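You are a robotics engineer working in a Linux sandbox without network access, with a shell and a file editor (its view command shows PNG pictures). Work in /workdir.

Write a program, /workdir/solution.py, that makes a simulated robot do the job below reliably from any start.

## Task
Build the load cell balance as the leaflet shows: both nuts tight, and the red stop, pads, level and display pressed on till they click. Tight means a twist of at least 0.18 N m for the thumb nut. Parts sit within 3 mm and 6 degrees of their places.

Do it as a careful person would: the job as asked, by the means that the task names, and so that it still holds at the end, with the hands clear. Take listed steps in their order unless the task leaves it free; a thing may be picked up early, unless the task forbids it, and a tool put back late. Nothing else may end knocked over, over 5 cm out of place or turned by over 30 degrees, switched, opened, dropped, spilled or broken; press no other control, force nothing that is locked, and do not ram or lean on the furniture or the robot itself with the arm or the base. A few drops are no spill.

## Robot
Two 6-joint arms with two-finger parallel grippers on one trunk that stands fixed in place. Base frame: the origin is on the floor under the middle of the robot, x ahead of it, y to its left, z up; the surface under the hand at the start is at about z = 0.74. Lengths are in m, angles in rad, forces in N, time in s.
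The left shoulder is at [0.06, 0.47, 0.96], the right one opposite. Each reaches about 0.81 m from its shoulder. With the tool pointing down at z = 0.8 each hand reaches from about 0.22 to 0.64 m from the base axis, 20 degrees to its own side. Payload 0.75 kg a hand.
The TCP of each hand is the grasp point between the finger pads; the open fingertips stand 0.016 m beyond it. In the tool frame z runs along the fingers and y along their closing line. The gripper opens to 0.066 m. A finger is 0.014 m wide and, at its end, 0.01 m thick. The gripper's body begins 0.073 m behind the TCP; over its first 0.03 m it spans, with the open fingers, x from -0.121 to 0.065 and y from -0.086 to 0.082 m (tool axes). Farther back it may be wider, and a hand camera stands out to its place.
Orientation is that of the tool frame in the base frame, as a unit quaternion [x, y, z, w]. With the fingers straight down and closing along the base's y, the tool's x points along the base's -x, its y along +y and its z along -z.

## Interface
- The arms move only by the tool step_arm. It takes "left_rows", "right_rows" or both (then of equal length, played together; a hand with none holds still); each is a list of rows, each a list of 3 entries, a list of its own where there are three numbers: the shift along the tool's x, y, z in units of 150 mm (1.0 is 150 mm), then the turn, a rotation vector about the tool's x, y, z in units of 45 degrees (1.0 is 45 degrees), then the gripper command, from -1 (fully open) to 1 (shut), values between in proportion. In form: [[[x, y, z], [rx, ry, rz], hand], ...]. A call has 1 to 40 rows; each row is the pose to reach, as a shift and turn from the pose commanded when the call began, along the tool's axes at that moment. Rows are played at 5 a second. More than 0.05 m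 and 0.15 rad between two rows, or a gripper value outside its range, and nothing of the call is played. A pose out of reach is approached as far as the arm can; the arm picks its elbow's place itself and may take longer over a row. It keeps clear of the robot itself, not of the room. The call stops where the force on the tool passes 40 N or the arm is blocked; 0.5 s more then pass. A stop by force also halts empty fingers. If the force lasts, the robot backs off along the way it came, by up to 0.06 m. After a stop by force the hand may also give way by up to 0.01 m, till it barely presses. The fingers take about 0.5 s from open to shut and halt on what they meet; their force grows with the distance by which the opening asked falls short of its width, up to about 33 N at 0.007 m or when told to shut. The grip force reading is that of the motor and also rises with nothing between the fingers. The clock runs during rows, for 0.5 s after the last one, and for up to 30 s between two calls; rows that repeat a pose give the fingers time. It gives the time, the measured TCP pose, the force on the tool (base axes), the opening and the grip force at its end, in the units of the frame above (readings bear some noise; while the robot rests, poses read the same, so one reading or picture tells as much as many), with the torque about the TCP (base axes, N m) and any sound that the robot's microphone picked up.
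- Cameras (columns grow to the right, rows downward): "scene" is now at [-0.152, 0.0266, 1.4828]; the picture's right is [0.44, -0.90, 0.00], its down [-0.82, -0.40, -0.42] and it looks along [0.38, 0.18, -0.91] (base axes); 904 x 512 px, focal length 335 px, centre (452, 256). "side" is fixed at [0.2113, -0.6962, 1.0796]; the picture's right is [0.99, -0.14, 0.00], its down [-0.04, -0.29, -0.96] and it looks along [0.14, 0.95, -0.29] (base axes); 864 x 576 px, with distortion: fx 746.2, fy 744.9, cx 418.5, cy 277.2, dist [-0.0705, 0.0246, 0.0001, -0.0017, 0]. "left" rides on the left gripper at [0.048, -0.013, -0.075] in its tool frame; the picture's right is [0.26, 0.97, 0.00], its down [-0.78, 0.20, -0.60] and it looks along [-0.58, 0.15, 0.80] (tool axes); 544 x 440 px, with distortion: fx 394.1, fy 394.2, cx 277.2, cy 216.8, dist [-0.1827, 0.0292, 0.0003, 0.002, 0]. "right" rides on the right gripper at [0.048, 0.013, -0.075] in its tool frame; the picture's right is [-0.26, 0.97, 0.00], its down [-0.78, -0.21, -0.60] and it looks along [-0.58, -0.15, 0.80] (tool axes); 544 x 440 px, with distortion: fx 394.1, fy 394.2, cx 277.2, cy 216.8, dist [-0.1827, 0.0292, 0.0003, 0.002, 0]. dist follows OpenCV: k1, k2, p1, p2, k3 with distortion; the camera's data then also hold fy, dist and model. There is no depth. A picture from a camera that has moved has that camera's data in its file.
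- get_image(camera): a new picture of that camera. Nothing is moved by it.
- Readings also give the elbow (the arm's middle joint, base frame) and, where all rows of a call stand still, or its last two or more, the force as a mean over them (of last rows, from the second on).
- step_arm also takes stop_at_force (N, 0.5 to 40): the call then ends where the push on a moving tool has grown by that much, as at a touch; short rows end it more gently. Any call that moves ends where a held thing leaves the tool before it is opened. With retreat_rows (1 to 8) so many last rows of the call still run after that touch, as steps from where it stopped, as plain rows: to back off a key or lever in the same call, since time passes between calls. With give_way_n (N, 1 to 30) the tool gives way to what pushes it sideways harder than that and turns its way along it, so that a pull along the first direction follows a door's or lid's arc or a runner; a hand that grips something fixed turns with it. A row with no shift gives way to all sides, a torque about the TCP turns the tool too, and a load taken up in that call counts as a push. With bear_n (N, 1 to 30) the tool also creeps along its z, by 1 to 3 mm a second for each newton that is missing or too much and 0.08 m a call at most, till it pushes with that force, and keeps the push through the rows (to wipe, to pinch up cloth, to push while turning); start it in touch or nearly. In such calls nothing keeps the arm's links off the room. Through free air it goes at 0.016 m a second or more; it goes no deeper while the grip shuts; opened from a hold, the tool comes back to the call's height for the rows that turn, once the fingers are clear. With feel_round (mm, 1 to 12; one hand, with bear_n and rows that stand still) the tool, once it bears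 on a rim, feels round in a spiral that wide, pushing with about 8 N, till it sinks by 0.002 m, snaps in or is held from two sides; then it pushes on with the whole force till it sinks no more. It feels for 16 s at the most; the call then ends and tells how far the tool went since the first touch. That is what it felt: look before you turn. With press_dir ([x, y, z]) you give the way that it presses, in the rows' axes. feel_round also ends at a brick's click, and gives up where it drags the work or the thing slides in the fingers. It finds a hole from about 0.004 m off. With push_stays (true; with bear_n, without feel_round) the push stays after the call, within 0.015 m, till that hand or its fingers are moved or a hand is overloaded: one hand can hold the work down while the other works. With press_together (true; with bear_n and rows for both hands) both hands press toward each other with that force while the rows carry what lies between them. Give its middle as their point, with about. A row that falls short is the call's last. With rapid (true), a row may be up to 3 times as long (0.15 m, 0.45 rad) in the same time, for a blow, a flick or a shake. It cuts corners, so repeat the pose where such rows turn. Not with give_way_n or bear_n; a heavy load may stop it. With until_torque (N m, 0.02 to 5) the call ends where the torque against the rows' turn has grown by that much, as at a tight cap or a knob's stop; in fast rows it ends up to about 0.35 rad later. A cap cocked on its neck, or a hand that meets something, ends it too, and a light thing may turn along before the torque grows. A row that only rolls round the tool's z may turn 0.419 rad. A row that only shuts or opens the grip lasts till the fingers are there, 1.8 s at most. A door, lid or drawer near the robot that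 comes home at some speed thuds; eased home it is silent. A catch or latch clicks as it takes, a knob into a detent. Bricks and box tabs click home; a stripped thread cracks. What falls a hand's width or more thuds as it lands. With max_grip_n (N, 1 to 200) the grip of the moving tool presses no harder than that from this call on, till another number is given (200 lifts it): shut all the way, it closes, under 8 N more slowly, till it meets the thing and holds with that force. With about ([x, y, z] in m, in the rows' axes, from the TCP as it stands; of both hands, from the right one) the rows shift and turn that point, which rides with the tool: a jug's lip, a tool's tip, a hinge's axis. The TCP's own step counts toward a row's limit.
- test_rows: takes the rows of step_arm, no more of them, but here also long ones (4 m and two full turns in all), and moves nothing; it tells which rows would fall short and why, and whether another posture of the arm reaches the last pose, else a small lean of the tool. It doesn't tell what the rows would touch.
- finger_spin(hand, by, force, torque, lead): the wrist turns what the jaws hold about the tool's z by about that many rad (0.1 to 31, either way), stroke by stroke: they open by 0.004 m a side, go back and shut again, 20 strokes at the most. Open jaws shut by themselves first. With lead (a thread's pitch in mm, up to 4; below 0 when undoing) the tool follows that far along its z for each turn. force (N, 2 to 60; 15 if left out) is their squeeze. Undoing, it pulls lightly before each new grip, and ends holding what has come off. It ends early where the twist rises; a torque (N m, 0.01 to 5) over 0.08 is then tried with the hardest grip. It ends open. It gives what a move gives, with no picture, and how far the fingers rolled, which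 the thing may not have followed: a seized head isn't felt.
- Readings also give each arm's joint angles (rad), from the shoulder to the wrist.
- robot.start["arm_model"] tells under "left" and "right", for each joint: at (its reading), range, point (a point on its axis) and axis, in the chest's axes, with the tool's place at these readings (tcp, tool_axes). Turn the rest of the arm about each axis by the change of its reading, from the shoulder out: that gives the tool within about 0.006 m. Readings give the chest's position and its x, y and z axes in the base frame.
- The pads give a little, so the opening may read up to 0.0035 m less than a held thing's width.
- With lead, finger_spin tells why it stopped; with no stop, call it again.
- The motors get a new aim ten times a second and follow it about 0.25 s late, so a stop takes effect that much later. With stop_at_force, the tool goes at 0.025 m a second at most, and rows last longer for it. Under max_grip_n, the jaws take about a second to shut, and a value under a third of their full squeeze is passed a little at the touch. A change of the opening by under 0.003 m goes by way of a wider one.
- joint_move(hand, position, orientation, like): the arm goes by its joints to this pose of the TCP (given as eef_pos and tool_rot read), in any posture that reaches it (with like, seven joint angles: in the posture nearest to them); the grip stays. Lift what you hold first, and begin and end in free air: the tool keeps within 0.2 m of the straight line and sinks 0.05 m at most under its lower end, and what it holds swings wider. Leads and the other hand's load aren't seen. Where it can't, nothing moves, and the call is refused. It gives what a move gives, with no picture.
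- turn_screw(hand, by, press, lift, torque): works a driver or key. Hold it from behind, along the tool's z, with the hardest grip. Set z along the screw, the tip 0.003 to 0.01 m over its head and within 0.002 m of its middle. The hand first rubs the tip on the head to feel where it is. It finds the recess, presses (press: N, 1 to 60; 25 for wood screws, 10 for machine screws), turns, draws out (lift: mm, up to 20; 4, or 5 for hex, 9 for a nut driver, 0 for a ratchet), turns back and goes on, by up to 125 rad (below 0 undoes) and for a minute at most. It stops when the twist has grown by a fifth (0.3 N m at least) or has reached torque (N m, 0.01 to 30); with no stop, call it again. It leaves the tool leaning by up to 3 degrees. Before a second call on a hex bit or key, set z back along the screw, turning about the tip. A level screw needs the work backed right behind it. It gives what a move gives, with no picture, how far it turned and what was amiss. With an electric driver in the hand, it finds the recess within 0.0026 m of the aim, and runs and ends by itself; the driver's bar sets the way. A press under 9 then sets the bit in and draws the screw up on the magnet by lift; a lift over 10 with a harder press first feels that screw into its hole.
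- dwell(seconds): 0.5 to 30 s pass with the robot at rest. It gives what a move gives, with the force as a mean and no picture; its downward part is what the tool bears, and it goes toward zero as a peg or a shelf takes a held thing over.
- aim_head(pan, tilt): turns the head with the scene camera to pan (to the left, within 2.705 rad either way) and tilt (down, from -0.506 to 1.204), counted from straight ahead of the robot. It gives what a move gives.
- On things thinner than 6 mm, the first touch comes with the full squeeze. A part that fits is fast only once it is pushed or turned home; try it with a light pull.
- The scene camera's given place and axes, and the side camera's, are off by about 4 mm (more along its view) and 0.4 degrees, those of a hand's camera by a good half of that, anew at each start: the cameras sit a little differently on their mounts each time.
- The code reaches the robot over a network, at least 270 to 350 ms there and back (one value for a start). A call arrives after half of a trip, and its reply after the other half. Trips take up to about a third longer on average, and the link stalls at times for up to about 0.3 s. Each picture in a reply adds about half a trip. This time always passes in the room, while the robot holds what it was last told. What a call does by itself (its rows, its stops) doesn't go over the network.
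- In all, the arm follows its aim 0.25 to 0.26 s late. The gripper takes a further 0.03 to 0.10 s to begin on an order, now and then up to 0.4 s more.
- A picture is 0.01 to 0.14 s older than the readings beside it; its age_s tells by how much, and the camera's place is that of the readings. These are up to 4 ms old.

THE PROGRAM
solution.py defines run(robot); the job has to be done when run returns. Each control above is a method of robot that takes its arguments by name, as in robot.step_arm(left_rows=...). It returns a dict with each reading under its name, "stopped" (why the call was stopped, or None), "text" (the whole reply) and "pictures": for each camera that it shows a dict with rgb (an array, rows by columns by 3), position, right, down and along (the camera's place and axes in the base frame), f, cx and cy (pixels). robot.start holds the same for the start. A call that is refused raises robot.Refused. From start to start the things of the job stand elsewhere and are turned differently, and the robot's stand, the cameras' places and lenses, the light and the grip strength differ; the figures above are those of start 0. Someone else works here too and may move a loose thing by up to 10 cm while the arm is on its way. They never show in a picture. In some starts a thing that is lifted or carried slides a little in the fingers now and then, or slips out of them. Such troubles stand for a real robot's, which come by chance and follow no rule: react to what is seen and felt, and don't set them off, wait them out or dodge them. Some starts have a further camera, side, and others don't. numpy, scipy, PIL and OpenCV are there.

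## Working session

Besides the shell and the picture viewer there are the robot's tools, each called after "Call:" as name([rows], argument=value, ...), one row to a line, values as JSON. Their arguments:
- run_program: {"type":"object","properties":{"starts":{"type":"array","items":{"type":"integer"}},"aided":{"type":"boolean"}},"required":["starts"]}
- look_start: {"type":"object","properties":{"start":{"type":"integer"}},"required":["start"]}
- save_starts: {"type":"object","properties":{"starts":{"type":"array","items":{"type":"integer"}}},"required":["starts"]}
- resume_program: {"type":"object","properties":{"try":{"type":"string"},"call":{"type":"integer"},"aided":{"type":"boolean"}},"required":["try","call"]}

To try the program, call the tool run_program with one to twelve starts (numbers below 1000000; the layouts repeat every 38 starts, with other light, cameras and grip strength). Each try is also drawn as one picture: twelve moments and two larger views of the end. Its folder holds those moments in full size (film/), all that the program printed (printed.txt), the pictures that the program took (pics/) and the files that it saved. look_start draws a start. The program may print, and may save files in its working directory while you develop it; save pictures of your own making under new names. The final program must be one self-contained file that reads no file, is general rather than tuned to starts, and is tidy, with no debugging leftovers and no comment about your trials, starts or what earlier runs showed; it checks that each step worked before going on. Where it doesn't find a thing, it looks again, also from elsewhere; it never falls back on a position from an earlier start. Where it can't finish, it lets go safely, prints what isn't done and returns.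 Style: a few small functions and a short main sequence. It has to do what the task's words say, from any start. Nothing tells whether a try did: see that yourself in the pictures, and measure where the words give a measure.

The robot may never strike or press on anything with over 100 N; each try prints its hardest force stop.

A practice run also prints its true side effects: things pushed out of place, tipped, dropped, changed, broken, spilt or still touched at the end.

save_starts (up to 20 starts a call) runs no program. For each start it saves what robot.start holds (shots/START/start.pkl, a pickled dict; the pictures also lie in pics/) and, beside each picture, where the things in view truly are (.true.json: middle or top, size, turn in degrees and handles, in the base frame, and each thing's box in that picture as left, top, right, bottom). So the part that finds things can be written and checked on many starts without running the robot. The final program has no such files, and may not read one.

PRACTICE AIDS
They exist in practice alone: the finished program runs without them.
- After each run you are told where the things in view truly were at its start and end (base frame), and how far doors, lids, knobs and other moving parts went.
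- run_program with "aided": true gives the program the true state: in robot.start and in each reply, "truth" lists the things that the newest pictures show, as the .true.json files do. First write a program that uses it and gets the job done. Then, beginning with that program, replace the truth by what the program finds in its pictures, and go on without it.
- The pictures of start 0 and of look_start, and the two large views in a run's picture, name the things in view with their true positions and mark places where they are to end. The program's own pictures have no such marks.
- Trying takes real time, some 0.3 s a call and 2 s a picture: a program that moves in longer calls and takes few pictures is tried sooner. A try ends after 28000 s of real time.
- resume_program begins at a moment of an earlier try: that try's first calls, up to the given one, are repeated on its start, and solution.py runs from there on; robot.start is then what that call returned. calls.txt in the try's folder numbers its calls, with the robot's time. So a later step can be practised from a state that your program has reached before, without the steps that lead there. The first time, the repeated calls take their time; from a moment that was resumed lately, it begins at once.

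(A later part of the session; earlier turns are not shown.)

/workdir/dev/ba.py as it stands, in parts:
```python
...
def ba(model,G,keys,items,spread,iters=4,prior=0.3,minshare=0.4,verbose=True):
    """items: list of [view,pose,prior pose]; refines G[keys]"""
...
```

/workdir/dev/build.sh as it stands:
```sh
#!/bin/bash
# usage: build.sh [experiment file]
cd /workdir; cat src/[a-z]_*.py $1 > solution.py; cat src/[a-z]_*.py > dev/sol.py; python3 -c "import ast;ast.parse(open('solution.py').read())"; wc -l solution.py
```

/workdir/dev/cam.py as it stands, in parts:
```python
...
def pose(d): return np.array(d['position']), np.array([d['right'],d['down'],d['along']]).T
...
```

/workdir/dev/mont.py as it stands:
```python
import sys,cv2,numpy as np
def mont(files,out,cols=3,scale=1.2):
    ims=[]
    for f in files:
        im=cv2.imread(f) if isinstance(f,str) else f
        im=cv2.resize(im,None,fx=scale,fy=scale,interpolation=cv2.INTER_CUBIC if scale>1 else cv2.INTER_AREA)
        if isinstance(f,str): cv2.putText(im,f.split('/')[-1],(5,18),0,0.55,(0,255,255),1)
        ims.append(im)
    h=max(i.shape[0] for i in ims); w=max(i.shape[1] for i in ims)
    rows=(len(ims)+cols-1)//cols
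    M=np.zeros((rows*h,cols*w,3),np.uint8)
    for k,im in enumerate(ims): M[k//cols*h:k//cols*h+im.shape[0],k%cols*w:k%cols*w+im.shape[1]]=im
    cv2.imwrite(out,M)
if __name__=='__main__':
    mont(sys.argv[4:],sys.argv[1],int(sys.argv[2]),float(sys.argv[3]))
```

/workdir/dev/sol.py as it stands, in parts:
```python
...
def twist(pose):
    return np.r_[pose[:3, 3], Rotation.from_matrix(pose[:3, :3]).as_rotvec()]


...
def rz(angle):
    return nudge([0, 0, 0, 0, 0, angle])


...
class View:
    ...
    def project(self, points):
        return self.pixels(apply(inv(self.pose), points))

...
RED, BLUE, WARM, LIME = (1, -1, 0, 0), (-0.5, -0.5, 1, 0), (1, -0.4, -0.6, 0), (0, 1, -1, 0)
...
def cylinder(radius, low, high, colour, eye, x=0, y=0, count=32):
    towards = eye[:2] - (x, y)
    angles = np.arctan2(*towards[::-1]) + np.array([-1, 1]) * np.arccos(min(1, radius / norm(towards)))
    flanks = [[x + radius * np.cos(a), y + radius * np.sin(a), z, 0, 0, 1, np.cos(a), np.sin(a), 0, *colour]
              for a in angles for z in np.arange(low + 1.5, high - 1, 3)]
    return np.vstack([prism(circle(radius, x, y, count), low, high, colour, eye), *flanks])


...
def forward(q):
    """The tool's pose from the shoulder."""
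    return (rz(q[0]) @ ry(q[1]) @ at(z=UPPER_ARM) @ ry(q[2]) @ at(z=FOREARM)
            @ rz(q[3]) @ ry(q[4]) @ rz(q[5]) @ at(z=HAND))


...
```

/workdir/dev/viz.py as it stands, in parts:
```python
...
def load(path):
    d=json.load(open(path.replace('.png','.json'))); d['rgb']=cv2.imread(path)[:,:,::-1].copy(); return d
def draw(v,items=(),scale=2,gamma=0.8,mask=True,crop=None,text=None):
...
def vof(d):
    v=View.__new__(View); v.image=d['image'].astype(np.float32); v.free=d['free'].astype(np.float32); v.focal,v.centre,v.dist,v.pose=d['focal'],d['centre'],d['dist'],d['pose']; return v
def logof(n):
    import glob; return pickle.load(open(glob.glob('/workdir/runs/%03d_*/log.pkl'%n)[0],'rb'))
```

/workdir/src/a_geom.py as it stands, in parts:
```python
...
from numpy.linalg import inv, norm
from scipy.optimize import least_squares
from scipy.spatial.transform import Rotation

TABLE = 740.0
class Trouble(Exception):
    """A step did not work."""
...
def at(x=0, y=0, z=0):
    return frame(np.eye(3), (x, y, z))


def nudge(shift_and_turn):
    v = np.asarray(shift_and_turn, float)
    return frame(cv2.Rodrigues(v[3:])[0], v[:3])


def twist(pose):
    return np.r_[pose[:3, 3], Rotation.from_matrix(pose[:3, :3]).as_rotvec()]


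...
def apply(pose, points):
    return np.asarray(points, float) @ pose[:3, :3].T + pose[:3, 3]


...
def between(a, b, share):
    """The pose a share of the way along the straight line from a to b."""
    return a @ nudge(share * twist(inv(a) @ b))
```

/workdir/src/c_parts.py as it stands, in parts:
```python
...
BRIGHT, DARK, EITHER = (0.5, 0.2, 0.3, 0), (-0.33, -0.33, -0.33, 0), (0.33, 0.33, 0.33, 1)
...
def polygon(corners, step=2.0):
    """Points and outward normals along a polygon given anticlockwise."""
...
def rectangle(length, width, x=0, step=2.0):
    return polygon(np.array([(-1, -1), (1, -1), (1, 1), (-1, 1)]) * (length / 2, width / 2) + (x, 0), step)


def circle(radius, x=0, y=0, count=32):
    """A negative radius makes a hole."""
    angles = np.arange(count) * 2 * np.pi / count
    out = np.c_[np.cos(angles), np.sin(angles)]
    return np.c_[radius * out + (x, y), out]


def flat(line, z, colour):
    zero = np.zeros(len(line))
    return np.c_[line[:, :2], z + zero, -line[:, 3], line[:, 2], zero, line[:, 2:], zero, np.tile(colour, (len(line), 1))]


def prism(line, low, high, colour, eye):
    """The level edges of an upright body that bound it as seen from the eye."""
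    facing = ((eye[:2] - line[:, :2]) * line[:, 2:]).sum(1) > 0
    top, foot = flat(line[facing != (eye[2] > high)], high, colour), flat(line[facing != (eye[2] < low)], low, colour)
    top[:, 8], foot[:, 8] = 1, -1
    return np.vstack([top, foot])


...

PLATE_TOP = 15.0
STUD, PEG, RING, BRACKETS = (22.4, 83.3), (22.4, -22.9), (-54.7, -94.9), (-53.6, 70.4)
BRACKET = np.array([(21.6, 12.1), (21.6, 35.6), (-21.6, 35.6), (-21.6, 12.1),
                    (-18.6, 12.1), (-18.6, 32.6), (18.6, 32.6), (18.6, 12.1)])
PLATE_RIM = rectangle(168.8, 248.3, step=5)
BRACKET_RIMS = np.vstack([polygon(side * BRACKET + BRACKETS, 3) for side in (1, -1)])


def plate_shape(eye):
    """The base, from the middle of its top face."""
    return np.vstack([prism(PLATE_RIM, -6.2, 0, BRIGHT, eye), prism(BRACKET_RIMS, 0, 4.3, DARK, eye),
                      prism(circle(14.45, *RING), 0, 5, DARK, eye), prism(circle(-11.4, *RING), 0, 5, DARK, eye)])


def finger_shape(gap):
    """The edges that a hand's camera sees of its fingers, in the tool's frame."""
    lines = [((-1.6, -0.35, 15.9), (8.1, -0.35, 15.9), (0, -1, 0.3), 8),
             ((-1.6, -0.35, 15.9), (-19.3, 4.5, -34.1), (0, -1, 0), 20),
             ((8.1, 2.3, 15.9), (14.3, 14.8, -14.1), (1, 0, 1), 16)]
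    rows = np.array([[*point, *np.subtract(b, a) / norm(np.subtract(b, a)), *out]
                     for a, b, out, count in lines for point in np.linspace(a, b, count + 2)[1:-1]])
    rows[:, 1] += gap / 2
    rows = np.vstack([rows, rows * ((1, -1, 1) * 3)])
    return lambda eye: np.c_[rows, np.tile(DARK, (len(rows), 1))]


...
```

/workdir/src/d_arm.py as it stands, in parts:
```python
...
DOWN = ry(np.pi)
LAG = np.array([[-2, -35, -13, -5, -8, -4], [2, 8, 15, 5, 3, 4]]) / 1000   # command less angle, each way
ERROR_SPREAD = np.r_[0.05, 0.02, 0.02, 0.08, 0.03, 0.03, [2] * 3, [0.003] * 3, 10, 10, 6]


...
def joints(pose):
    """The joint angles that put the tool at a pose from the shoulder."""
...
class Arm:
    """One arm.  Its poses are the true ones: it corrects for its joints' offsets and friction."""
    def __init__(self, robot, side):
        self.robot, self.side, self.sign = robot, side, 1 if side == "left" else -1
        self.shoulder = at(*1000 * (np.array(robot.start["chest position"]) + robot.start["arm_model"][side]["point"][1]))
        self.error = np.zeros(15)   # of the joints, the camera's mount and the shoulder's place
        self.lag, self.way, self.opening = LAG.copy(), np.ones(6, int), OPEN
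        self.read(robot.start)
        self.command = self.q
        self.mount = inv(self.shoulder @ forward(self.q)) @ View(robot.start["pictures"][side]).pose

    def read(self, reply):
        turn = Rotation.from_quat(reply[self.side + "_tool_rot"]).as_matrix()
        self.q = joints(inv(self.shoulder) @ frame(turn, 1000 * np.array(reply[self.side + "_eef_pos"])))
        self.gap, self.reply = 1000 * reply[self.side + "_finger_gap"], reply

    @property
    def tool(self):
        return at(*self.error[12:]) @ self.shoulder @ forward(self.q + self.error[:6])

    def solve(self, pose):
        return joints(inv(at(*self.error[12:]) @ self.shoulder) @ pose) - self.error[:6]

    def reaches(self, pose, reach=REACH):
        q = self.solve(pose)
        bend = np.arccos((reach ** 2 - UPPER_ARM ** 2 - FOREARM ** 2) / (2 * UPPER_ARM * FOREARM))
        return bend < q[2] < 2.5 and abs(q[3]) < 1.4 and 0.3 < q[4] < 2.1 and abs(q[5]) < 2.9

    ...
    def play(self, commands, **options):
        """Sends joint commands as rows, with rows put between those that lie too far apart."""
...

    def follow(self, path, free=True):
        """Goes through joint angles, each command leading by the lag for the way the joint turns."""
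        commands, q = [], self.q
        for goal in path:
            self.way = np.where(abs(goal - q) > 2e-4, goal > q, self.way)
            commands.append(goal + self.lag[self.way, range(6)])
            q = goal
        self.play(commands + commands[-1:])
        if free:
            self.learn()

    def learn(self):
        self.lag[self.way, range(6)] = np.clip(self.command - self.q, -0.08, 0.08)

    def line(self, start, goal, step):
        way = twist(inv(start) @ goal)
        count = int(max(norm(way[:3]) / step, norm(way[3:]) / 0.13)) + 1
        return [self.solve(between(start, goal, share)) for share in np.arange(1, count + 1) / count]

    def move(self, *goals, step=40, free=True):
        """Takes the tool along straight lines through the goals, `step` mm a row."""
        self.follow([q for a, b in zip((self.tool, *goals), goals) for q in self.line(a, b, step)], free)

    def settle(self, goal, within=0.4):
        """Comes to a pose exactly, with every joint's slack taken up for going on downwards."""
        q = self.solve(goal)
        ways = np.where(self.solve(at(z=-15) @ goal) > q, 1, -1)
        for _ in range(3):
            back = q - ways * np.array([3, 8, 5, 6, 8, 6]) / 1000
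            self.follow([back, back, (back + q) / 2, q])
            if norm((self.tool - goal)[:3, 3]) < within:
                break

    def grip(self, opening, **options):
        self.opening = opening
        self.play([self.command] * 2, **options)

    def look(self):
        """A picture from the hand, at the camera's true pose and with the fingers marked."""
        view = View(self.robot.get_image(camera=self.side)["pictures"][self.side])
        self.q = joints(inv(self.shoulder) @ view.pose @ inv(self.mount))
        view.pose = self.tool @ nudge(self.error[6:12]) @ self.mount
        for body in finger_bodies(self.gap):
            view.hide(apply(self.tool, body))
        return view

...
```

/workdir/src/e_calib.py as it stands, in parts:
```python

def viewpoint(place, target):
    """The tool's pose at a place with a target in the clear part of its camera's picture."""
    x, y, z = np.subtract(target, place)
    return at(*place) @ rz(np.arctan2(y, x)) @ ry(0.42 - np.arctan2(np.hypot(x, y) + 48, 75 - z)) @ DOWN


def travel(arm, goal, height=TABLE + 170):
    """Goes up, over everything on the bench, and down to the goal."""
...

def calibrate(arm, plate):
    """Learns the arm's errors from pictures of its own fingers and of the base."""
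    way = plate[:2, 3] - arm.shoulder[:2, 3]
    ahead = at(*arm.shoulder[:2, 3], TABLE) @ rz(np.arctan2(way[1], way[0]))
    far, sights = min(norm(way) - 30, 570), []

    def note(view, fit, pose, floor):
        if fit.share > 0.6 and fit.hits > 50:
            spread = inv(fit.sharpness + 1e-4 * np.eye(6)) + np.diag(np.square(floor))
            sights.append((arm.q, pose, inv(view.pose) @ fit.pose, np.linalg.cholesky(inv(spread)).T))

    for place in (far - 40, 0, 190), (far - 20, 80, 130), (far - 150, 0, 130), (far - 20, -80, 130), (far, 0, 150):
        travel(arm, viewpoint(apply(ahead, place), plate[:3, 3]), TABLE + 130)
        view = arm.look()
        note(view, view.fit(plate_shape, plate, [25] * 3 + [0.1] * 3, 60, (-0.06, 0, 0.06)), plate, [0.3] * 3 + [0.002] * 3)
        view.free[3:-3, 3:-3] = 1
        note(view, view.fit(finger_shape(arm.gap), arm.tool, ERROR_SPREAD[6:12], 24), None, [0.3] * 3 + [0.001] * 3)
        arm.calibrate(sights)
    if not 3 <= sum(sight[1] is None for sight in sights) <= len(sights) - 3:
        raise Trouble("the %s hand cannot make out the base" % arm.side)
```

View /tmp/a.png

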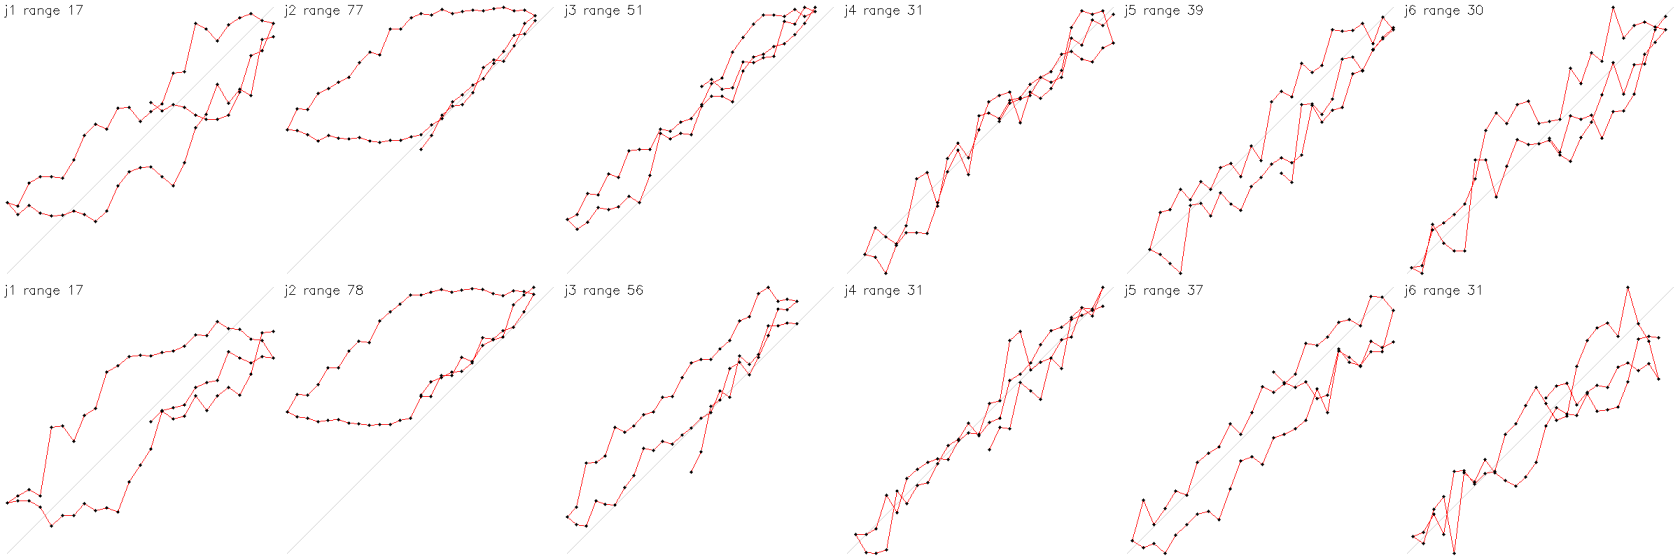

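```bash
cd /workdir; cat > /tmp/t.py <<'E'
from viz import *
np.set_printoptions(precision=1,suppress=True,linewidth=220,formatter={'float':lambda x:'%6.1f'%x})
D=pickle.load(open('runs/009_start0/fr.pkl','rb'))
C=np.array([d[1] for d in D])*1000; Q=np.array([d[2] for d in D])*1000; J=np.array([d[4] for d in D])[:,[0,1,3,4,5,6]]*1000*[-1,1,1,-1,1,-1]
off=(J-Q).mean(0); print(off,(J-Q).std(0))
for i in list(range(0,60,1)): print(i,C[i]-C[0],'|',Q[i]-C[0],'|',J[i]-off-C[0])
E
dev/py /tmp/t.py | head -48
```

```text
[  -0.1 -195.4  195.2   -0.4    0.7    1.0] [   0.7    0.7    1.1    1.0    1.2    1.3]
0 [   0.0    0.0    0.0    0.0    0.0    0.0] | [   1.7   -3.2   10.0   -0.1   -8.1   -0.9] | [   0.2   -1.2    9.4    1.2   -6.8   -2.4]
1 [   0.7    3.0    2.0    1.2    1.5    1.2] | [   1.1    0.9   11.4    2.0   -9.5   -2.5] | [   0.2    1.8    9.4    1.2   -6.8   -2.4]
2 [   1.4    6.0    4.0    2.4    3.0    2.4] | [   1.6    6.9    9.5    2.5    2.0    1.7] | [   0.2    6.8    9.4    4.2    1.2    0.6]
3 [   2.1    9.0    6.0    3.6    4.5    3.6] | [   1.3    9.4    9.7    2.9    2.2    1.3] | [   0.2    8.8    9.4    4.2    1.2    0.6]
4 [   2.8   12.0    8.0    4.8    6.0    4.8] | [   0.9   10.0   14.8    5.1    0.6    1.7] | [   0.2   10.8   14.4    4.2    1.2    0.6]
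5 [   3.5   15.0   10.0    6.0    7.5    6.0] | [   0.6   13.4   14.6    5.7    2.9   -0.8] | [   0.2   12.8   16.4    4.2    1.2    0.6]
6 [   4.2   18.0   12.0    7.2    9.0    7.2] | [   0.6   20.7   15.6    7.7    8.8    2.1] | [   0.2   19.8   16.4    7.2    8.2    0.6]
7 [   4.9   21.0   14.0    8.4   10.5    8.4] | [   0.9   22.9   15.8    8.1    9.1    2.2] | [   2.2   22.8   16.4    7.2    8.2    2.6]
8 [   5.6   24.0   16.0    9.6   12.0    9.6] | [   2.3   22.5   22.7    7.1    7.0    4.1] | [   2.2   22.8   21.4    7.2    8.2    4.6]
9 [   6.3   27.0   18.0   10.8   13.5   10.8] | [   4.6   27.0   22.1    6.8   10.2    8.6] | [   4.2   26.8   23.4    7.2    8.2    7.6]
10 [   7.0   30.0   20.0   12.0   15.0   12.0] | [   4.9   33.5   25.3    8.4   11.8   10.0] | [   4.2   33.8   23.4    9.2   14.2    7.6]
11 [   7.7   33.0   22.0   13.2   16.5   13.2] | [   6.6   35.7   24.6    9.0   13.2   11.5] | [   5.2   36.8   23.4   11.2   14.2   11.6]
12 [   7.0   30.0   20.0   12.0   15.0   12.0] | [   6.9   37.3   23.6   12.7   15.0   11.8] | [   7.2   36.8   25.4   13.2   14.2   11.6]
13 [   6.3   27.0   18.0   10.8   13.5   10.8] | [   7.3   37.0   25.0   12.4   11.0   12.3] | [   7.2   36.8   25.4   13.2   12.2    9.6]
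14 [   5.6   24.0   16.0    9.6   12.0    9.6] | [   7.0   38.2   23.5   12.7   14.1   11.9] | [   5.2   36.8   25.4   13.2   12.2    9.6]
15 [   4.9   21.0   14.0    8.4   10.5    8.4] | [   6.6   37.8   23.9   10.8   13.0   10.5] | [   5.2   36.8   25.4   11.2   14.2   11.6]
16 [   4.2   18.0   12.0    7.2    9.0    7.2] | [   5.5   37.1   23.8    5.8   12.9   14.0] | [   5.2   36.8   23.4    4.2   12.2   14.6]
17 [   3.5   15.0   10.0    6.0    7.5    6.0] | [   6.3   37.3   22.0    3.7   13.2    7.9] | [   5.2   36.8   21.4    4.2   12.2    7.6]
18 [   2.8   12.0    8.0    4.8    6.0    4.8] | [   6.7   36.9   19.5    2.6    7.8    8.8] | [   5.2   36.8   18.4    2.2    8.2    7.6]
19 [   2.1    9.0    6.0    3.6    4.5    3.6] | [   3.6   36.2   16.7    3.3    6.9    5.4] | [   4.2   36.8   16.4    2.2    8.2    5.6]
20 [   1.4    6.0    4.0    2.4    3.0    2.4] | [   3.5   37.4   11.6   -0.3    8.2    7.1] | [   4.2   36.8   12.4    1.2    7.2    5.6]
21 [   0.7    3.0    2.0    1.2    1.5    1.2] | [   1.6   36.0   10.6    3.3    3.2    1.3] | [   2.2   36.8   11.4    4.2    3.2    2.6]
22 [   0.0    0.0    0.0    0.0    0.0    0.0] | [   1.1   36.4    6.6    2.9    4.0    1.0] | [   2.2   36.8    7.4    2.2    3.2    0.6]
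23 [  -0.7   -3.0   -2.0   -1.2   -1.5   -1.2] | [   0.5   35.0    3.8    2.2    2.5    0.8] | [   0.2   34.8    2.4    1.2    3.2    0.6]
24 [  -1.4   -6.0   -4.0   -2.4   -3.0   -2.4] | [   1.3   31.8    3.2   -1.0   -6.3    3.3] | [   0.2   31.8    2.4   -0.8   -5.8    0.6]
25 [  -2.1   -9.0   -6.0   -3.6   -4.5   -3.6] | [   1.3   31.7    1.4   -4.3   -4.0    2.9] | [   0.2   31.8    2.4   -4.8   -5.8    0.6]
26 [  -2.8  -12.0   -8.0   -4.8   -6.0   -4.8] | [  -0.0   24.4    1.7   -2.6   -8.6    0.8] | [   0.2   24.8    0.4   -4.8   -8.8    2.6]
27 [  -3.5  -15.0  -10.0   -6.0   -7.5   -6.0] | [   0.3   25.0   -2.1   -4.4   -6.7    2.0] | [   0.2   24.8   -1.6   -4.8   -8.8    0.6]
28 [  -4.2  -18.0  -12.0   -7.2   -9.0   -7.2] | [  -0.4   22.1   -2.2   -9.9   -7.3    0.0] | [   0.2   20.8   -2.6   -9.8   -6.8   -1.4]
29 [  -4.9  -21.0  -14.0   -8.4  -10.5   -8.4] | [  -2.0   17.9   -2.3   -6.0  -10.5   -5.5] | [  -1.8   17.8   -2.6   -5.8   -8.8   -6.4]
30 [  -5.6  -24.0  -16.0   -9.6  -12.0   -9.6] | [  -3.1   16.3   -7.6   -6.8   -9.4   -8.3] | [  -2.8   17.8   -8.6   -5.8   -8.8   -8.4]
31 [  -6.3  -27.0  -18.0  -10.8  -13.5  -10.8] | [  -3.0   14.5   -6.8  -12.2  -12.1   -9.5] | [  -2.8   15.8   -8.6  -12.8  -10.8   -9.4]
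32 [  -7.0  -30.0  -20.0  -12.0  -15.0  -12.0] | [  -3.0   13.1  -11.0  -14.3  -10.6  -10.5] | [  -2.8   12.8   -9.6  -12.8  -12.8   -9.4]
33 [  -7.7  -33.0  -22.0  -13.2  -16.5  -13.2] | [  -3.4    8.4  -10.6  -13.5  -13.5  -11.2] | [  -2.8    8.8  -11.6  -12.8  -12.8  -11.4]
34 [  -8.4  -36.0  -24.0  -14.4  -18.0  -14.4] | [  -4.9    8.6  -14.8  -12.4  -13.9  -15.3] | [  -4.8    8.8  -14.6  -12.8  -13.8  -15.4]
35 [  -9.1  -39.0  -26.0  -15.6  -19.5  -15.6] | [  -4.7    2.5  -15.6  -15.5  -19.5  -15.5] | [  -4.8    1.8  -14.6  -14.8  -19.8  -15.4]
36 [  -8.4  -36.0  -24.0  -14.4  -18.0  -14.4] | [  -5.4    2.3  -17.5  -15.9  -20.2  -16.1] | [  -4.8    1.8  -14.6  -16.8  -22.8  -15.4]
37 [  -7.7  -33.0  -22.0  -13.2  -16.5  -13.2] | [  -4.8    1.1  -16.2  -17.7  -21.5  -10.6] | [  -4.8   -0.2  -14.6  -16.8  -22.8   -9.4]
38 [  -7.0  -30.0  -20.0  -12.0  -15.0  -12.0] | [  -5.3   -0.6  -13.4  -14.4  -22.9  -12.7] | [  -4.8   -0.2  -14.6  -12.8  -20.8  -11.4]
39 [  -6.3  -27.0  -18.0  -10.8  -13.5  -10.8] | [  -5.5    0.9  -13.7  -13.1  -12.8  -13.6] | [  -4.8   -0.2  -13.6  -12.8  -13.8  -13.4]
40 [  -5.6  -24.0  -16.0   -9.6  -12.0   -9.6] | [  -5.5    0.1  -13.3  -13.1  -12.6  -13.6] | [  -4.8   -0.2  -13.6  -12.8  -12.8  -13.4]
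41 [  -4.9  -21.0  -14.0   -8.4  -10.5   -8.4] | [  -5.2    0.0  -11.1  -13.1  -14.5   -3.3] | [  -4.8   -0.2  -11.6  -12.8  -13.8   -4.4]
42 [  -4.2  -18.0  -12.0   -7.2   -9.0   -7.2] | [  -5.4    0.3  -12.3   -9.5  -11.0   -3.3] | [  -4.8   -0.2   -9.6   -9.8  -12.8   -4.4]
43 [  -3.5  -15.0  -10.0   -6.0   -7.5   -6.0] | [  -5.8   -0.8   -7.2   -5.9  -12.6   -7.5] | [  -4.8   -0.2   -6.6   -7.8  -12.8   -4.4]
44 [  -2.8  -12.0   -8.0   -4.8   -6.0   -4.8] | [  -5.2   -1.0    0.9   -3.4  -13.6   -4.1] | [  -4.8   -1.2    0.4   -4.8  -12.8   -4.4]
45 [  -2.1   -9.0   -6.0   -3.6   -4.5   -3.6] | [  -3.6   -0.4   -0.1   -6.3  -10.1   -1.1] | [  -2.8   -0.2    0.4   -5.8  -10.8    0.6]
46 [  -1.4   -6.0   -4.0   -2.4   -3.0   -2.4] | [  -2.7   -0.6    1.0    0.6   -8.8   -1.6] | [  -2.8   -0.2    0.4    1.2   -8.8   -1.4]Exception ignored on flushing sys.stdout:
BrokenPipeError: [Errno 32] Broken pipe
```

```bash
cd /workdir; cat > /tmp/t.py <<'E'
from viz import *
np.set_printoptions(precision=1,suppress=True,linewidth=220,formatter={'float':lambda x:'%6.2f'%x})
for s in (0,5):
    D=pickle.load(open(f'runs/009_start{s}/fr.pkl','rb'))
    C=np.array([d[1] for d in D]); Q=np.array([d[2] for d in D])
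    for name,idx in (('ramp+',range(62,88,4)),('ramp-',range(60,88,4)),('hold+',range(63,88,4)),('step+',range(50,60)),('step-',range(25,36))):
        idx=list(idx); E=C[idx]-Q[idx]; m=E.mean(0)
        X=np.array([twist(inv(forward(C[i]-m))@forward(Q[i])) for i in idx])*[1,1,1,1e3,1e3,1e3]
        print(s,name,m*1000,'sd',E.std(0)*1000,'tool sd',X.std(0))
    X=np.array([twist(inv(forward(Q[i]))@forward(Q[i+1])) for i in range(60,88,2)])*[1,1,1,1e3,1e3,1e3]; print('hold change',X.std(0))
E
dev/py /tmp/t.py; cat runs/009_start0/calls.txt | tail -8
```

```text
0 ramp+ [  3.76  -1.34  -4.02   0.56   6.25   3.75] sd [  0.32   1.86   1.60   1.30   1.87   1.94] tool sd [  0.38   0.32   0.63   1.48   2.23   1.77]
0 ramp- [ -1.34 -39.65 -12.42  -1.23  -5.22   1.52] sd [  1.43   1.66   1.92   2.29   1.77   2.08] tool sd [  0.31   0.57   0.45   1.51   2.25   1.67]
0 hold+ [  3.22  -1.64  -5.17   1.19   6.01   2.89] sd [  0.77   1.91   1.83   1.43   2.04   2.09] tool sd [  0.33   0.32   0.58   0.91   2.30   1.42]
0 step+ [  2.97  -0.93  -3.42   0.33   4.95   2.60] sd [  1.17   0.98   1.39   1.07   1.96   1.97] tool sd [  0.26   0.44   0.37   1.66   1.46   0.76]
0 step- [ -3.52 -40.79  -9.66  -0.32  -1.45  -3.23] sd [  0.59   2.03   1.35   1.88   1.95   2.92] tool sd [  0.56   0.50   0.92   2.37   3.54   3.18]
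hold change [  0.34   0.46   0.59   1.40   2.06   0.74]
5 ramp+ [  2.16  -5.63   1.18   2.23   6.22   1.30] sd [  1.39   2.58   2.07   2.03   2.86   4.06] tool sd [  0.79   0.64   0.81   3.16   2.77   2.93]
5 ramp- [ -2.20 -41.43 -12.22  -1.84  -3.75  -2.35] sd [  0.87   2.59   2.99   2.06   1.33   2.54] tool sd [  0.49   0.58   0.69   2.36   0.90   1.76]
5 hold+ [  1.74  -6.81   0.81   2.04   5.16   0.98] sd [  1.34   2.15   2.05   2.31   1.64   4.01] tool sd [  0.77   0.59   0.72   2.59   2.79   2.91]
5 step+ [  3.10  -4.22  -1.82  -0.76   5.49   4.38] sd [  0.89   2.21   2.17   0.88   2.04   1.89] tool sd [  0.64   0.30   0.68   1.57   1.70   1.49]
5 step- [ -3.64 -40.49 -12.17  -0.51  -1.80  -1.13] sd [  1.12   1.45   2.50   1.07   1.51   1.69] tool sd [  0.54   0.58   0.55   1.32   1.80   0.91]
hold change [  0.33   0.51   0.64   1.99   2.33   0.51]
83 116.2 s step_arm
84 117.7 s step_arm
85 121.3 s step_arm
86 122.7 s step_arm
87 124.4 s step_arm
88 125.9 s step_arm
89 127.5 s step_arm
90 129.0 s step_arm
```

```bash
cd /workdir; python3 - <<'E'
import re
p='src/a_geom.py'; s=open(p).read()
s=s.replace('from scipy.optimize import least_squares\n','')
s=s.replace('''def twist(pose):
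    return np.r_[pose[:3, 3], Rotation.from_matrix(pose[:3, :3]).as_rotvec()]
''','''def twist(pose):
    return np.concatenate([pose[:3, 3], Rotation.from_matrix(pose[:3, :3]).as_rotvec()])
''')
open(p,'w').write(s)
p='src/c_parts.py'; s=open(p).read()
a=s.index('PLATE_TOP = '); b=s.index('def finger_shape')
s=s[:a]+'''PLATE_TOP = 15.0
STUD, PEG, RING, BRACKETS = (22.1, 83.1), (22.1, -22.9), (-54.8, -94.9), (-53.8, 70.2)
BRACKET = np.array([(21.6, 12.1), (21.6, 35.6), (-21.6, 35.6), (-21.6, 12.1),
                    (-18.6, 12.1), (-18.6, 32.6), (18.6, 32.6), (18.6, 12.1)])
PLATE_RIM = flat(rectangle(169.5, 249.5, step=5), -1.2, BRIGHT)
BRACKET_RIMS = np.vstack([polygon(side * BRACKET + BRACKETS, 3) for side in (1, -1)])


def plate_shape(eye):
    """The base, from the middle of its top face."""
    return np.vstack([PLATE_RIM, prism(BRACKET_RIMS, 0, 4.1, DARK, eye),
                      prism(circle(14.5, *RING), 0, 4.6, DARK, eye), prism(circle(-11.4, *RING), 0, 4.6, DARK, eye)])


'''+s[b:]
open(p,'w').write(s)
p='src/d_arm.py'; s=open(p).read()
s=s.replace('''LAG = np.array([[-2, -35, -13, -5, -8, -4], [2, 8, 15, 5, 3, 4]]) / 1000   # command less angle, each way
ERROR_SPREAD = np.r_[0.05, 0.02, 0.02, 0.08, 0.03, 0.03, [2] * 3, [0.003] * 3, 10, 10, 6]
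''','''LAG = np.array([[-2.5, -38, -12, -2, -4, -2], [2.5, 0, 0, 2, 5, 2]]) / 1000   # command less angle, each way
MOUNT_SPREAD = [2] * 3 + [0.003] * 3
ERROR_SPREAD = np.r_[0.04, 0.02, 0.02, 0.07, 0.07, 0.03, MOUNT_SPREAD, 12, 12, 6, 0.006, 0.006, 0.01]
''')
s=s.replace('''        self.error = np.zeros(15)   # of the joints, the camera's mount and the shoulder's place
''','''        self.error = np.zeros(18)   # of the joints, the camera's mount and the shoulder's pose
        self.doubt = np.diag(ERROR_SPREAD ** 2)
''')
a=s.index('    @property'); b=s.index('    def reaches')
s=s[:a]+'''    def poses(self, error):
        """The tool's and the camera's pose, given these errors."""
        tool = self.shoulder @ nudge(error[12:]) @ forward(self.q + error[:6])
        return tool, tool @ nudge(error[6:12]) @ self.mount

    @property
    def tool(self):
        return self.poses(self.error)[0]

    def solve(self, pose):
        return joints(inv(self.shoulder @ nudge(self.error[12:])) @ pose) - self.error[:6]

'''+s[b:]
a=s.index('    def follow'); b=s.index('    def grip')
s=s[:a]+'''    def follow(self, path, free=True):
        """Goes through joint angles, each command leading by the lag for the way its joint turns."""
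        commands, since, last = [], self.q, self.q
        for goal in path:
            way = np.where(abs(goal - last) > 1e-4, goal > last, self.way)
            since, self.way = np.where(way != self.way, last, since), way
            lead = self.lag[way, range(6)]
            if not commands and abs(last + lead - self.command).max() > 0.01:
                commands.append(last + lead)
            commands.append(goal + lead)
            last = goal
        self.play(commands + commands[-1:])
        if free:
            self.lag[way, range(6)] += np.where(abs(last - since) > 0.005, 0.7, 0.4) * np.clip(last - self.q, -0.015, 0.015)

    def line(self, start, goal, step):
        """Joint angles along a straight line, `step` mm apart and closer at its end."""
        way = twist(inv(start) @ goal)
        count = int(max(norm(way[:3]) / step, norm(way[3:]) / 0.12, 1)) + 1
        shares = np.r_[np.arange(1, count), count - 0.4, count - 0.1, count] / count
        return [self.solve(between(start, goal, share)) for share in shares]

    def move(self, goal, step=30, free=True):
        self.follow(self.line(self.tool, goal, step), free)

    def settle(self, goal, within=0.7):
        """Moves gently, and again while the tool rests beside its goal."""
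        for _ in range(4):
            self.move(goal, 6)
            if norm((self.tool - goal)[:3, 3] * (1, 1, 0.4)) < within:
                break

'''+s[b:]
s=s.replace("view.pose = self.tool @ nudge(self.error[6:12]) @ self.mount","view.pose = self.poses(self.error)[1]")
a=s.index('    def calibrate')
s=s[:a]+'''    def learn(self, view, fit, truly, spread):
        """Corrects the arm's errors by a fit of something whose pose is known (None: its fingers)."""
        seen, error = inv(view.pose) @ fit.pose, self.error

        def miss(error):
            tool, camera = self.poses(error)
            return twist(inv(camera @ seen) @ (tool if truly is None else truly))
        noise = inv(fit.sharpness + 1e-4 * np.eye(6)) + np.diag(np.square(spread))
        for _ in range(3):
            slopes = np.array([(miss(error + step) - miss(error)) / step.sum() for step in np.diag(ERROR_SPREAD / 1000)]).T
            surprise = miss(error) + slopes @ (self.error - error)
            weight = inv(slopes @ self.doubt @ slopes.T + noise)
            gain = self.doubt @ slopes.T @ weight
            error = self.error - gain @ surprise
        likely = fit.share > 0.6 and surprise @ weight @ surprise < 30
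        if likely:
            self.error, self.doubt = error, self.doubt - gain @ slopes @ self.doubt
        return likely

'''
open(p,'w').write(s)
p='src/e_calib.py'; s=open(p).read()
a=s.index('    far, sights')
s=s[:a]+'''    far, fingers, plates = min(norm(way) - 30, 570), 0, 0
    for place in (far - 40, 0, 190), (far - 30, 100, 130), (far - 150, 0, 130), (far - 30, -100, 130), (far - 40, 0, 110):
        travel(arm, viewpoint(apply(ahead, place), plate[:3, 3]), TABLE + 110)
        view = arm.look()
        fit = view.fit(plate_shape, plate, [25] * 3 + [0.1] * 3, 60, (0,) if plates else (-0.06, 0, 0.06))
        plates += fit.hits > 80 and arm.learn(view, fit, plate, PLATE_SPREAD)
        if fingers < 2:
            view.free[3:-3, 3:-3] = 1
            fit = view.fit(finger_shape(arm.gap), view.pose @ inv(nudge(arm.error[6:12]) @ arm.mount), MOUNT_SPREAD, 24)
            fingers += fit.share > 0.8 and arm.learn(view, fit, None, PLATE_SPREAD)
    if plates < 3 or not fingers:
        raise Trouble("the %s hand cannot make out the base" % arm.side)

'''
s=s.replace('\ndef viewpoint','\nPLATE_SPREAD = [0.3] * 3 + [0.0015] * 3\n\n\ndef viewpoint')
open(p,'w').write(s)
E
dev/build.sh
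cat > dev/cal_off.py <<'E'
from viz import *
import glob, sol
def calib(run,start):
    class R: start=None
    R.start=pickle.load(open(f'shots/{start%38}/start.pkl','rb'))
    from truth import get
    t=get(start,'balance base')[0]; plate=at(t['centre'][0]*1000,t['centre'][1]*1000,755); arms={}
    for s in ('right','left'):
        A=Arm(R,s); files=sorted(glob.glob(f'runs/{run}_*/pics/*_{s}.png'))[1:]; it=iter(files)
        class G:
            def get_image(camera): return {'pictures':{s:load(next(it))}}
        A.robot=G; sol.travel=lambda *a:None; calibrate(A,plate); arms[s]=(A,files[5:],G)
        print(s,(A.error*np.r_[[1e3]*6,[1]*3,[1e3]*3,[1]*3,[1e3]*3]).round(1))
    return arms,plate
if __name__=='__main__':
    import time; t=time.time(); arms,plate=calib('008',0); print(time.time()-t)
    LOG=logof(8); out=[]
    for s,(A,files,G) in arms.items():
        for d in [d for d in LOG if d['side']==s]:
            G.get_image.__defaults__=None
        it=iter(files)
        class G2:
            def get_image(camera): return {'pictures':{s:load(next(it))}}
        A.robot=G2
        for d in [d for d in LOG if d['side']==s]:
            v=A.look(); d.update(pose=v.pose,tool=A.tool,free=v.free>0); out.append(d)
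    pickle.dump(out,open('dev/parts8.pkl','wb')); print([d['tag'] for d in out])
E
dev/py dev/cal_off.py
```

```text
460 solution.py
right [ 13.7   3.5  -4.9 -16.8  -4.3 -14.5   1.4   1.4  -0.5   0.6   2.6   1.3   2.8  -2.4   0.8  -8.2  -7.5   0.5]
left [ -6.8  -5.6   8.1  29.3 -70.8   0.3   1.2   0.5  -3.    3.   -1.3   1.6 -12.3  -2.4   3.4   4.6   1.3  -0.7]
3.1341729164123535
['pan carrier', 'pan carrier', 'pan carrier', 'round pan', 'round pan', 'round pan', 'plate', 'plate', 'plate', 'plate', 'plate', 'plate', 'plate', 'plate', 'plate', 'bar load cell', 'bar load cell', 'bar load cell', 'bar load cell', 'blue spacer', 'blue spacer', 'overload stop', 'overload stop', 'thumb nut', 'thumb nut', 'pan pad', 'pan pad', 'bubble level', 'bubble level', 'display module', 'display module']
```

```bash
cd /workdir; cat > dev/ba_parts.py <<'E'
from ba import *
D=pickle.load(open('dev/parts8.pkl','rb'))
def cross(l,w): 
    q=[(l,-w),(l,w),(w,w)]; return polygon([p for k in range(4) for p in apply(rz(k*np.pi/2),np.c_[q,np.zeros(3)])[:,:2]],3.1)
M={}
M['blue spacer']=(dict(l=46.,w=26.,z0=0.5,z1=11.5,r=4.,r2=3.,d=15.),lambda g:lambda eye:np.vstack([prism(rectangle(g['l'],g['w'],step=2.1),g['z0'],g['z1'],BLUE,eye)]),['w','z1'])
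M['overload stop']=(dict(r=8.,z0=.5,z1=11.),lambda g:lambda eye:cylinder(g['r'],g['z0'],g['z1'],RED,eye),['r','z1'])
M['thumb nut']=(dict(r=12.7,z0=.5,z1=13.5),lambda g:lambda eye:cylinder(g['r'],g['z0'],g['z1'],WARM,eye),['r','z1'])
M['pan pad']=(dict(r=7.,z0=.5,z1=18.),lambda g:lambda eye:cylinder(g['r'],g['z0'],g['z1'],WARM,eye),['r','z1'])
M['bubble level']=(dict(r=11.,z0=.5,z1=15.,r2=8.5,h=16.),lambda g:lambda eye:np.vstack([cylinder(g['r'],g['z0'],g['z1'],BRIGHT,eye),flat(circle(g['r2']),g['h'],(0,.3,-1,0))]),['r','z1','r2'])
M['display module']=(dict(l=64.,w=36.,z0=.5,z1=20.,h=21.,sl=40.,sw=24.,sx=-8.,bx=22.,br=5.,bh=22.),lambda g:lambda eye:np.vstack([prism(rectangle(g['l'],g['w'],step=2.6),g['z0'],g['z1'],DARK,eye),flat(rectangle(g['sl'],g['sw'],g['sx'],2.6),g['h'],BRIGHT),flat(circle(g['br'],g['bx'],0,20),g['bh'],RED)]),['w','z1','h','sl','sw','sx','bx','br'])
M['pan carrier']=(dict(l=55.,w=13.,z0=.3,z1=9.,p=45.,pr=2.7,ph=16.,r=4.,r2=3.),lambda g:lambda eye:np.vstack([prism(cross(g['l'],g['w']),g['z0'],g['z1'],DARK,eye),*[flat(circle(g['pr'],g['p']*x,g['p']*y,12),g['ph'],BRIGHT) for x,y in ((1,0),(0,1),(-1,0),(0,-1))]]),['l','w','z1','p','pr','ph'])
M['round pan']=(dict(r=65.,h=26.,r2=55.,h2=2.),lambda g:lambda eye:np.vstack([flat(circle(g['r'],count=90),g['h'],BRIGHT),flat(circle(g['r2'],count=60),g['h2'],BRIGHT)]),['r','h','r2'])
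M['bar load cell']=(dict(l=152.,w=28.,h=22.,ll=40.,lw=22.,lx=0.,hx=-53.,r=4.,r2=3.),lambda g:lambda eye:np.vstack([flat(rectangle(g['l'],g['w'],step=3.1),g['h'],BRIGHT),flat(rectangle(g['ll'],g['lw'],g['lx'],3.1),g['h'],BRIGHT),flat(circle(g['r'],g['hx'],0,12),g['h'],DARK),*[flat(circle(g['r2'],g['hx']+d,0,12),g['h'],DARK) for d in (-15,15)]]),['w','h','ll','lw','lx','hx','r','r2'])
ims=[]
for name,(G,model,keys) in M.items():
    items=[]
    for d in D:
        if d['tag']!=name: continue
        v=vof(d); P=d['truth']
        if name=='bar load cell' and len(items)>=int(sys.argv[1]): P=at(-58,6)@P
        f=v.fit(model(G),P,[4,4,1.5,.004,.004,.03],24); items.append([v,f.pose,P])
    print(name); ba(model,G,keys,items,[4,4,1.0,.004,.004,.03],5,1.0)
    for v,p,P in items:
        print('   ',twist(inv(P)@p)*[1,1,1,1e3,1e3,1e3]); w=440 if name in('bar load cell','round pan','pan carrier') else 220
        ims.append(draw(v,[(model(G),p)],440//w,0.8,True,(v.project(p[:3,3]),w)))
mont(ims,'/tmp/a.png',5,0.8)
E
dev/py dev/ba_parts.py 0
```

```text
blue spacer
{'w': 26.21, 'z1': 13.11} 
 sd [0.1  0.35] 
 share [1. 1.]
    [-0.205 -0.292  0.119  0.212  0.06   8.302]
    [-0.176 -1.273  0.851  0.007  0.102  7.582]
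overload stop
{'r': 8.01, 'z1': 10.11} 
 sd [0.1  0.43] 
 share [0.92 1.  ]
    [-0.358  0.598 -0.176  0.074 -0.076 -0.   ]
    [ 0.031 -0.516  0.307  0.002  0.026  0.   ]
thumb nut
{'r': 13.26, 'z1': 11.08} 
 sd [0.14 0.49] 
 share [0.95 0.92]
    [ 0.108  2.28  -0.212  0.097  0.02  -0.   ]
    [ 2.703  0.491  0.477 -0.067 -0.067  0.   ]
pan pad
{'r': 6.96, 'z1': 18.0} 
 sd [0.07 1.  ] 
 share [0.98 1.  ]
    [ 0.188  0.353 -0.269 -0.306 -0.122  0.   ]
    [-0.909  0.634  0.125 -0.124 -0.035 -0.   ]
bubble level
{'r': 11.2, 'z1': 15.0, 'r2': 9.09} 
 sd [0.09 1.   0.07] 
 share [0.97 0.97]
    [-1.965  0.962 -0.304  0.15   0.354  0.   ]
    [-0.519  1.604  0.332  0.717 -0.375  0.   ]
display module
{'w': 35.86, 'z1': 20.16, 'h': 21.62, 'sl': 40.32, 'sw': 22.25, 'sx': -8.07, 'bx': 22.21, 'br': 5.54} 
 sd [0.13 0.23 0.18 0.16 0.11 0.09 0.12 0.06] 
 share [1.   0.84]
    [-0.382 -1.344  1.044  0.068 -0.362 -2.535]
    [-1.206 -0.94   1.154  1.761  0.236 -5.33 ]
pan carrier
{'l': 55.22, 'w': 12.16, 'z1': 8.69, 'p': 46.04, 'pr': 2.72, 'ph': 15.2} 
 sd [0.24 0.09 0.28 0.2  0.05 0.23] 
 share [0.81 0.95 0.78]
    [-2.832  0.674 -0.016  1.223  0.179  0.953]
    [-2.501 -0.071 -0.296 -1.008  0.431  3.023]
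    [-2.352 -0.114 -0.047 -1.28  -0.728  3.2  ]
round pan
{'r': 65.94, 'h': 26.35, 'r2': 56.33} 
 sd [0.28 0.43 0.32] 
 share [0.61 0.6  0.59]
    [-3.664 -0.018  0.328  0.137  0.826  0.001]
    [-4.123 -0.107  0.045  0.709  2.072  0.001]
    [-3.717  0.07   0.02   0.932  1.467  0.001]
bar load cell
{'w': 28.21, 'h': 23.53, 'll': 41.89, 'lw': 21.49, 'lx': -0.94, 'hx': -53.1, 'r': 3.43, 'r2': 2.52} 
 sd [0.15 0.71 0.36 0.31 0.37 0.58 0.22 0.15] 
 share [0.75 0.94 1.   0.83]
    [  1.521 -10.828   0.132   0.201  -0.032   8.691]
    [-0.382  0.905 -0.604  0.014 -0.494 10.441]
    [-0.553 -0.119  0.451  0.102 -0.446  5.827]
    [-1.6   -0.244  0.144  0.202  0.166  6.577]
```

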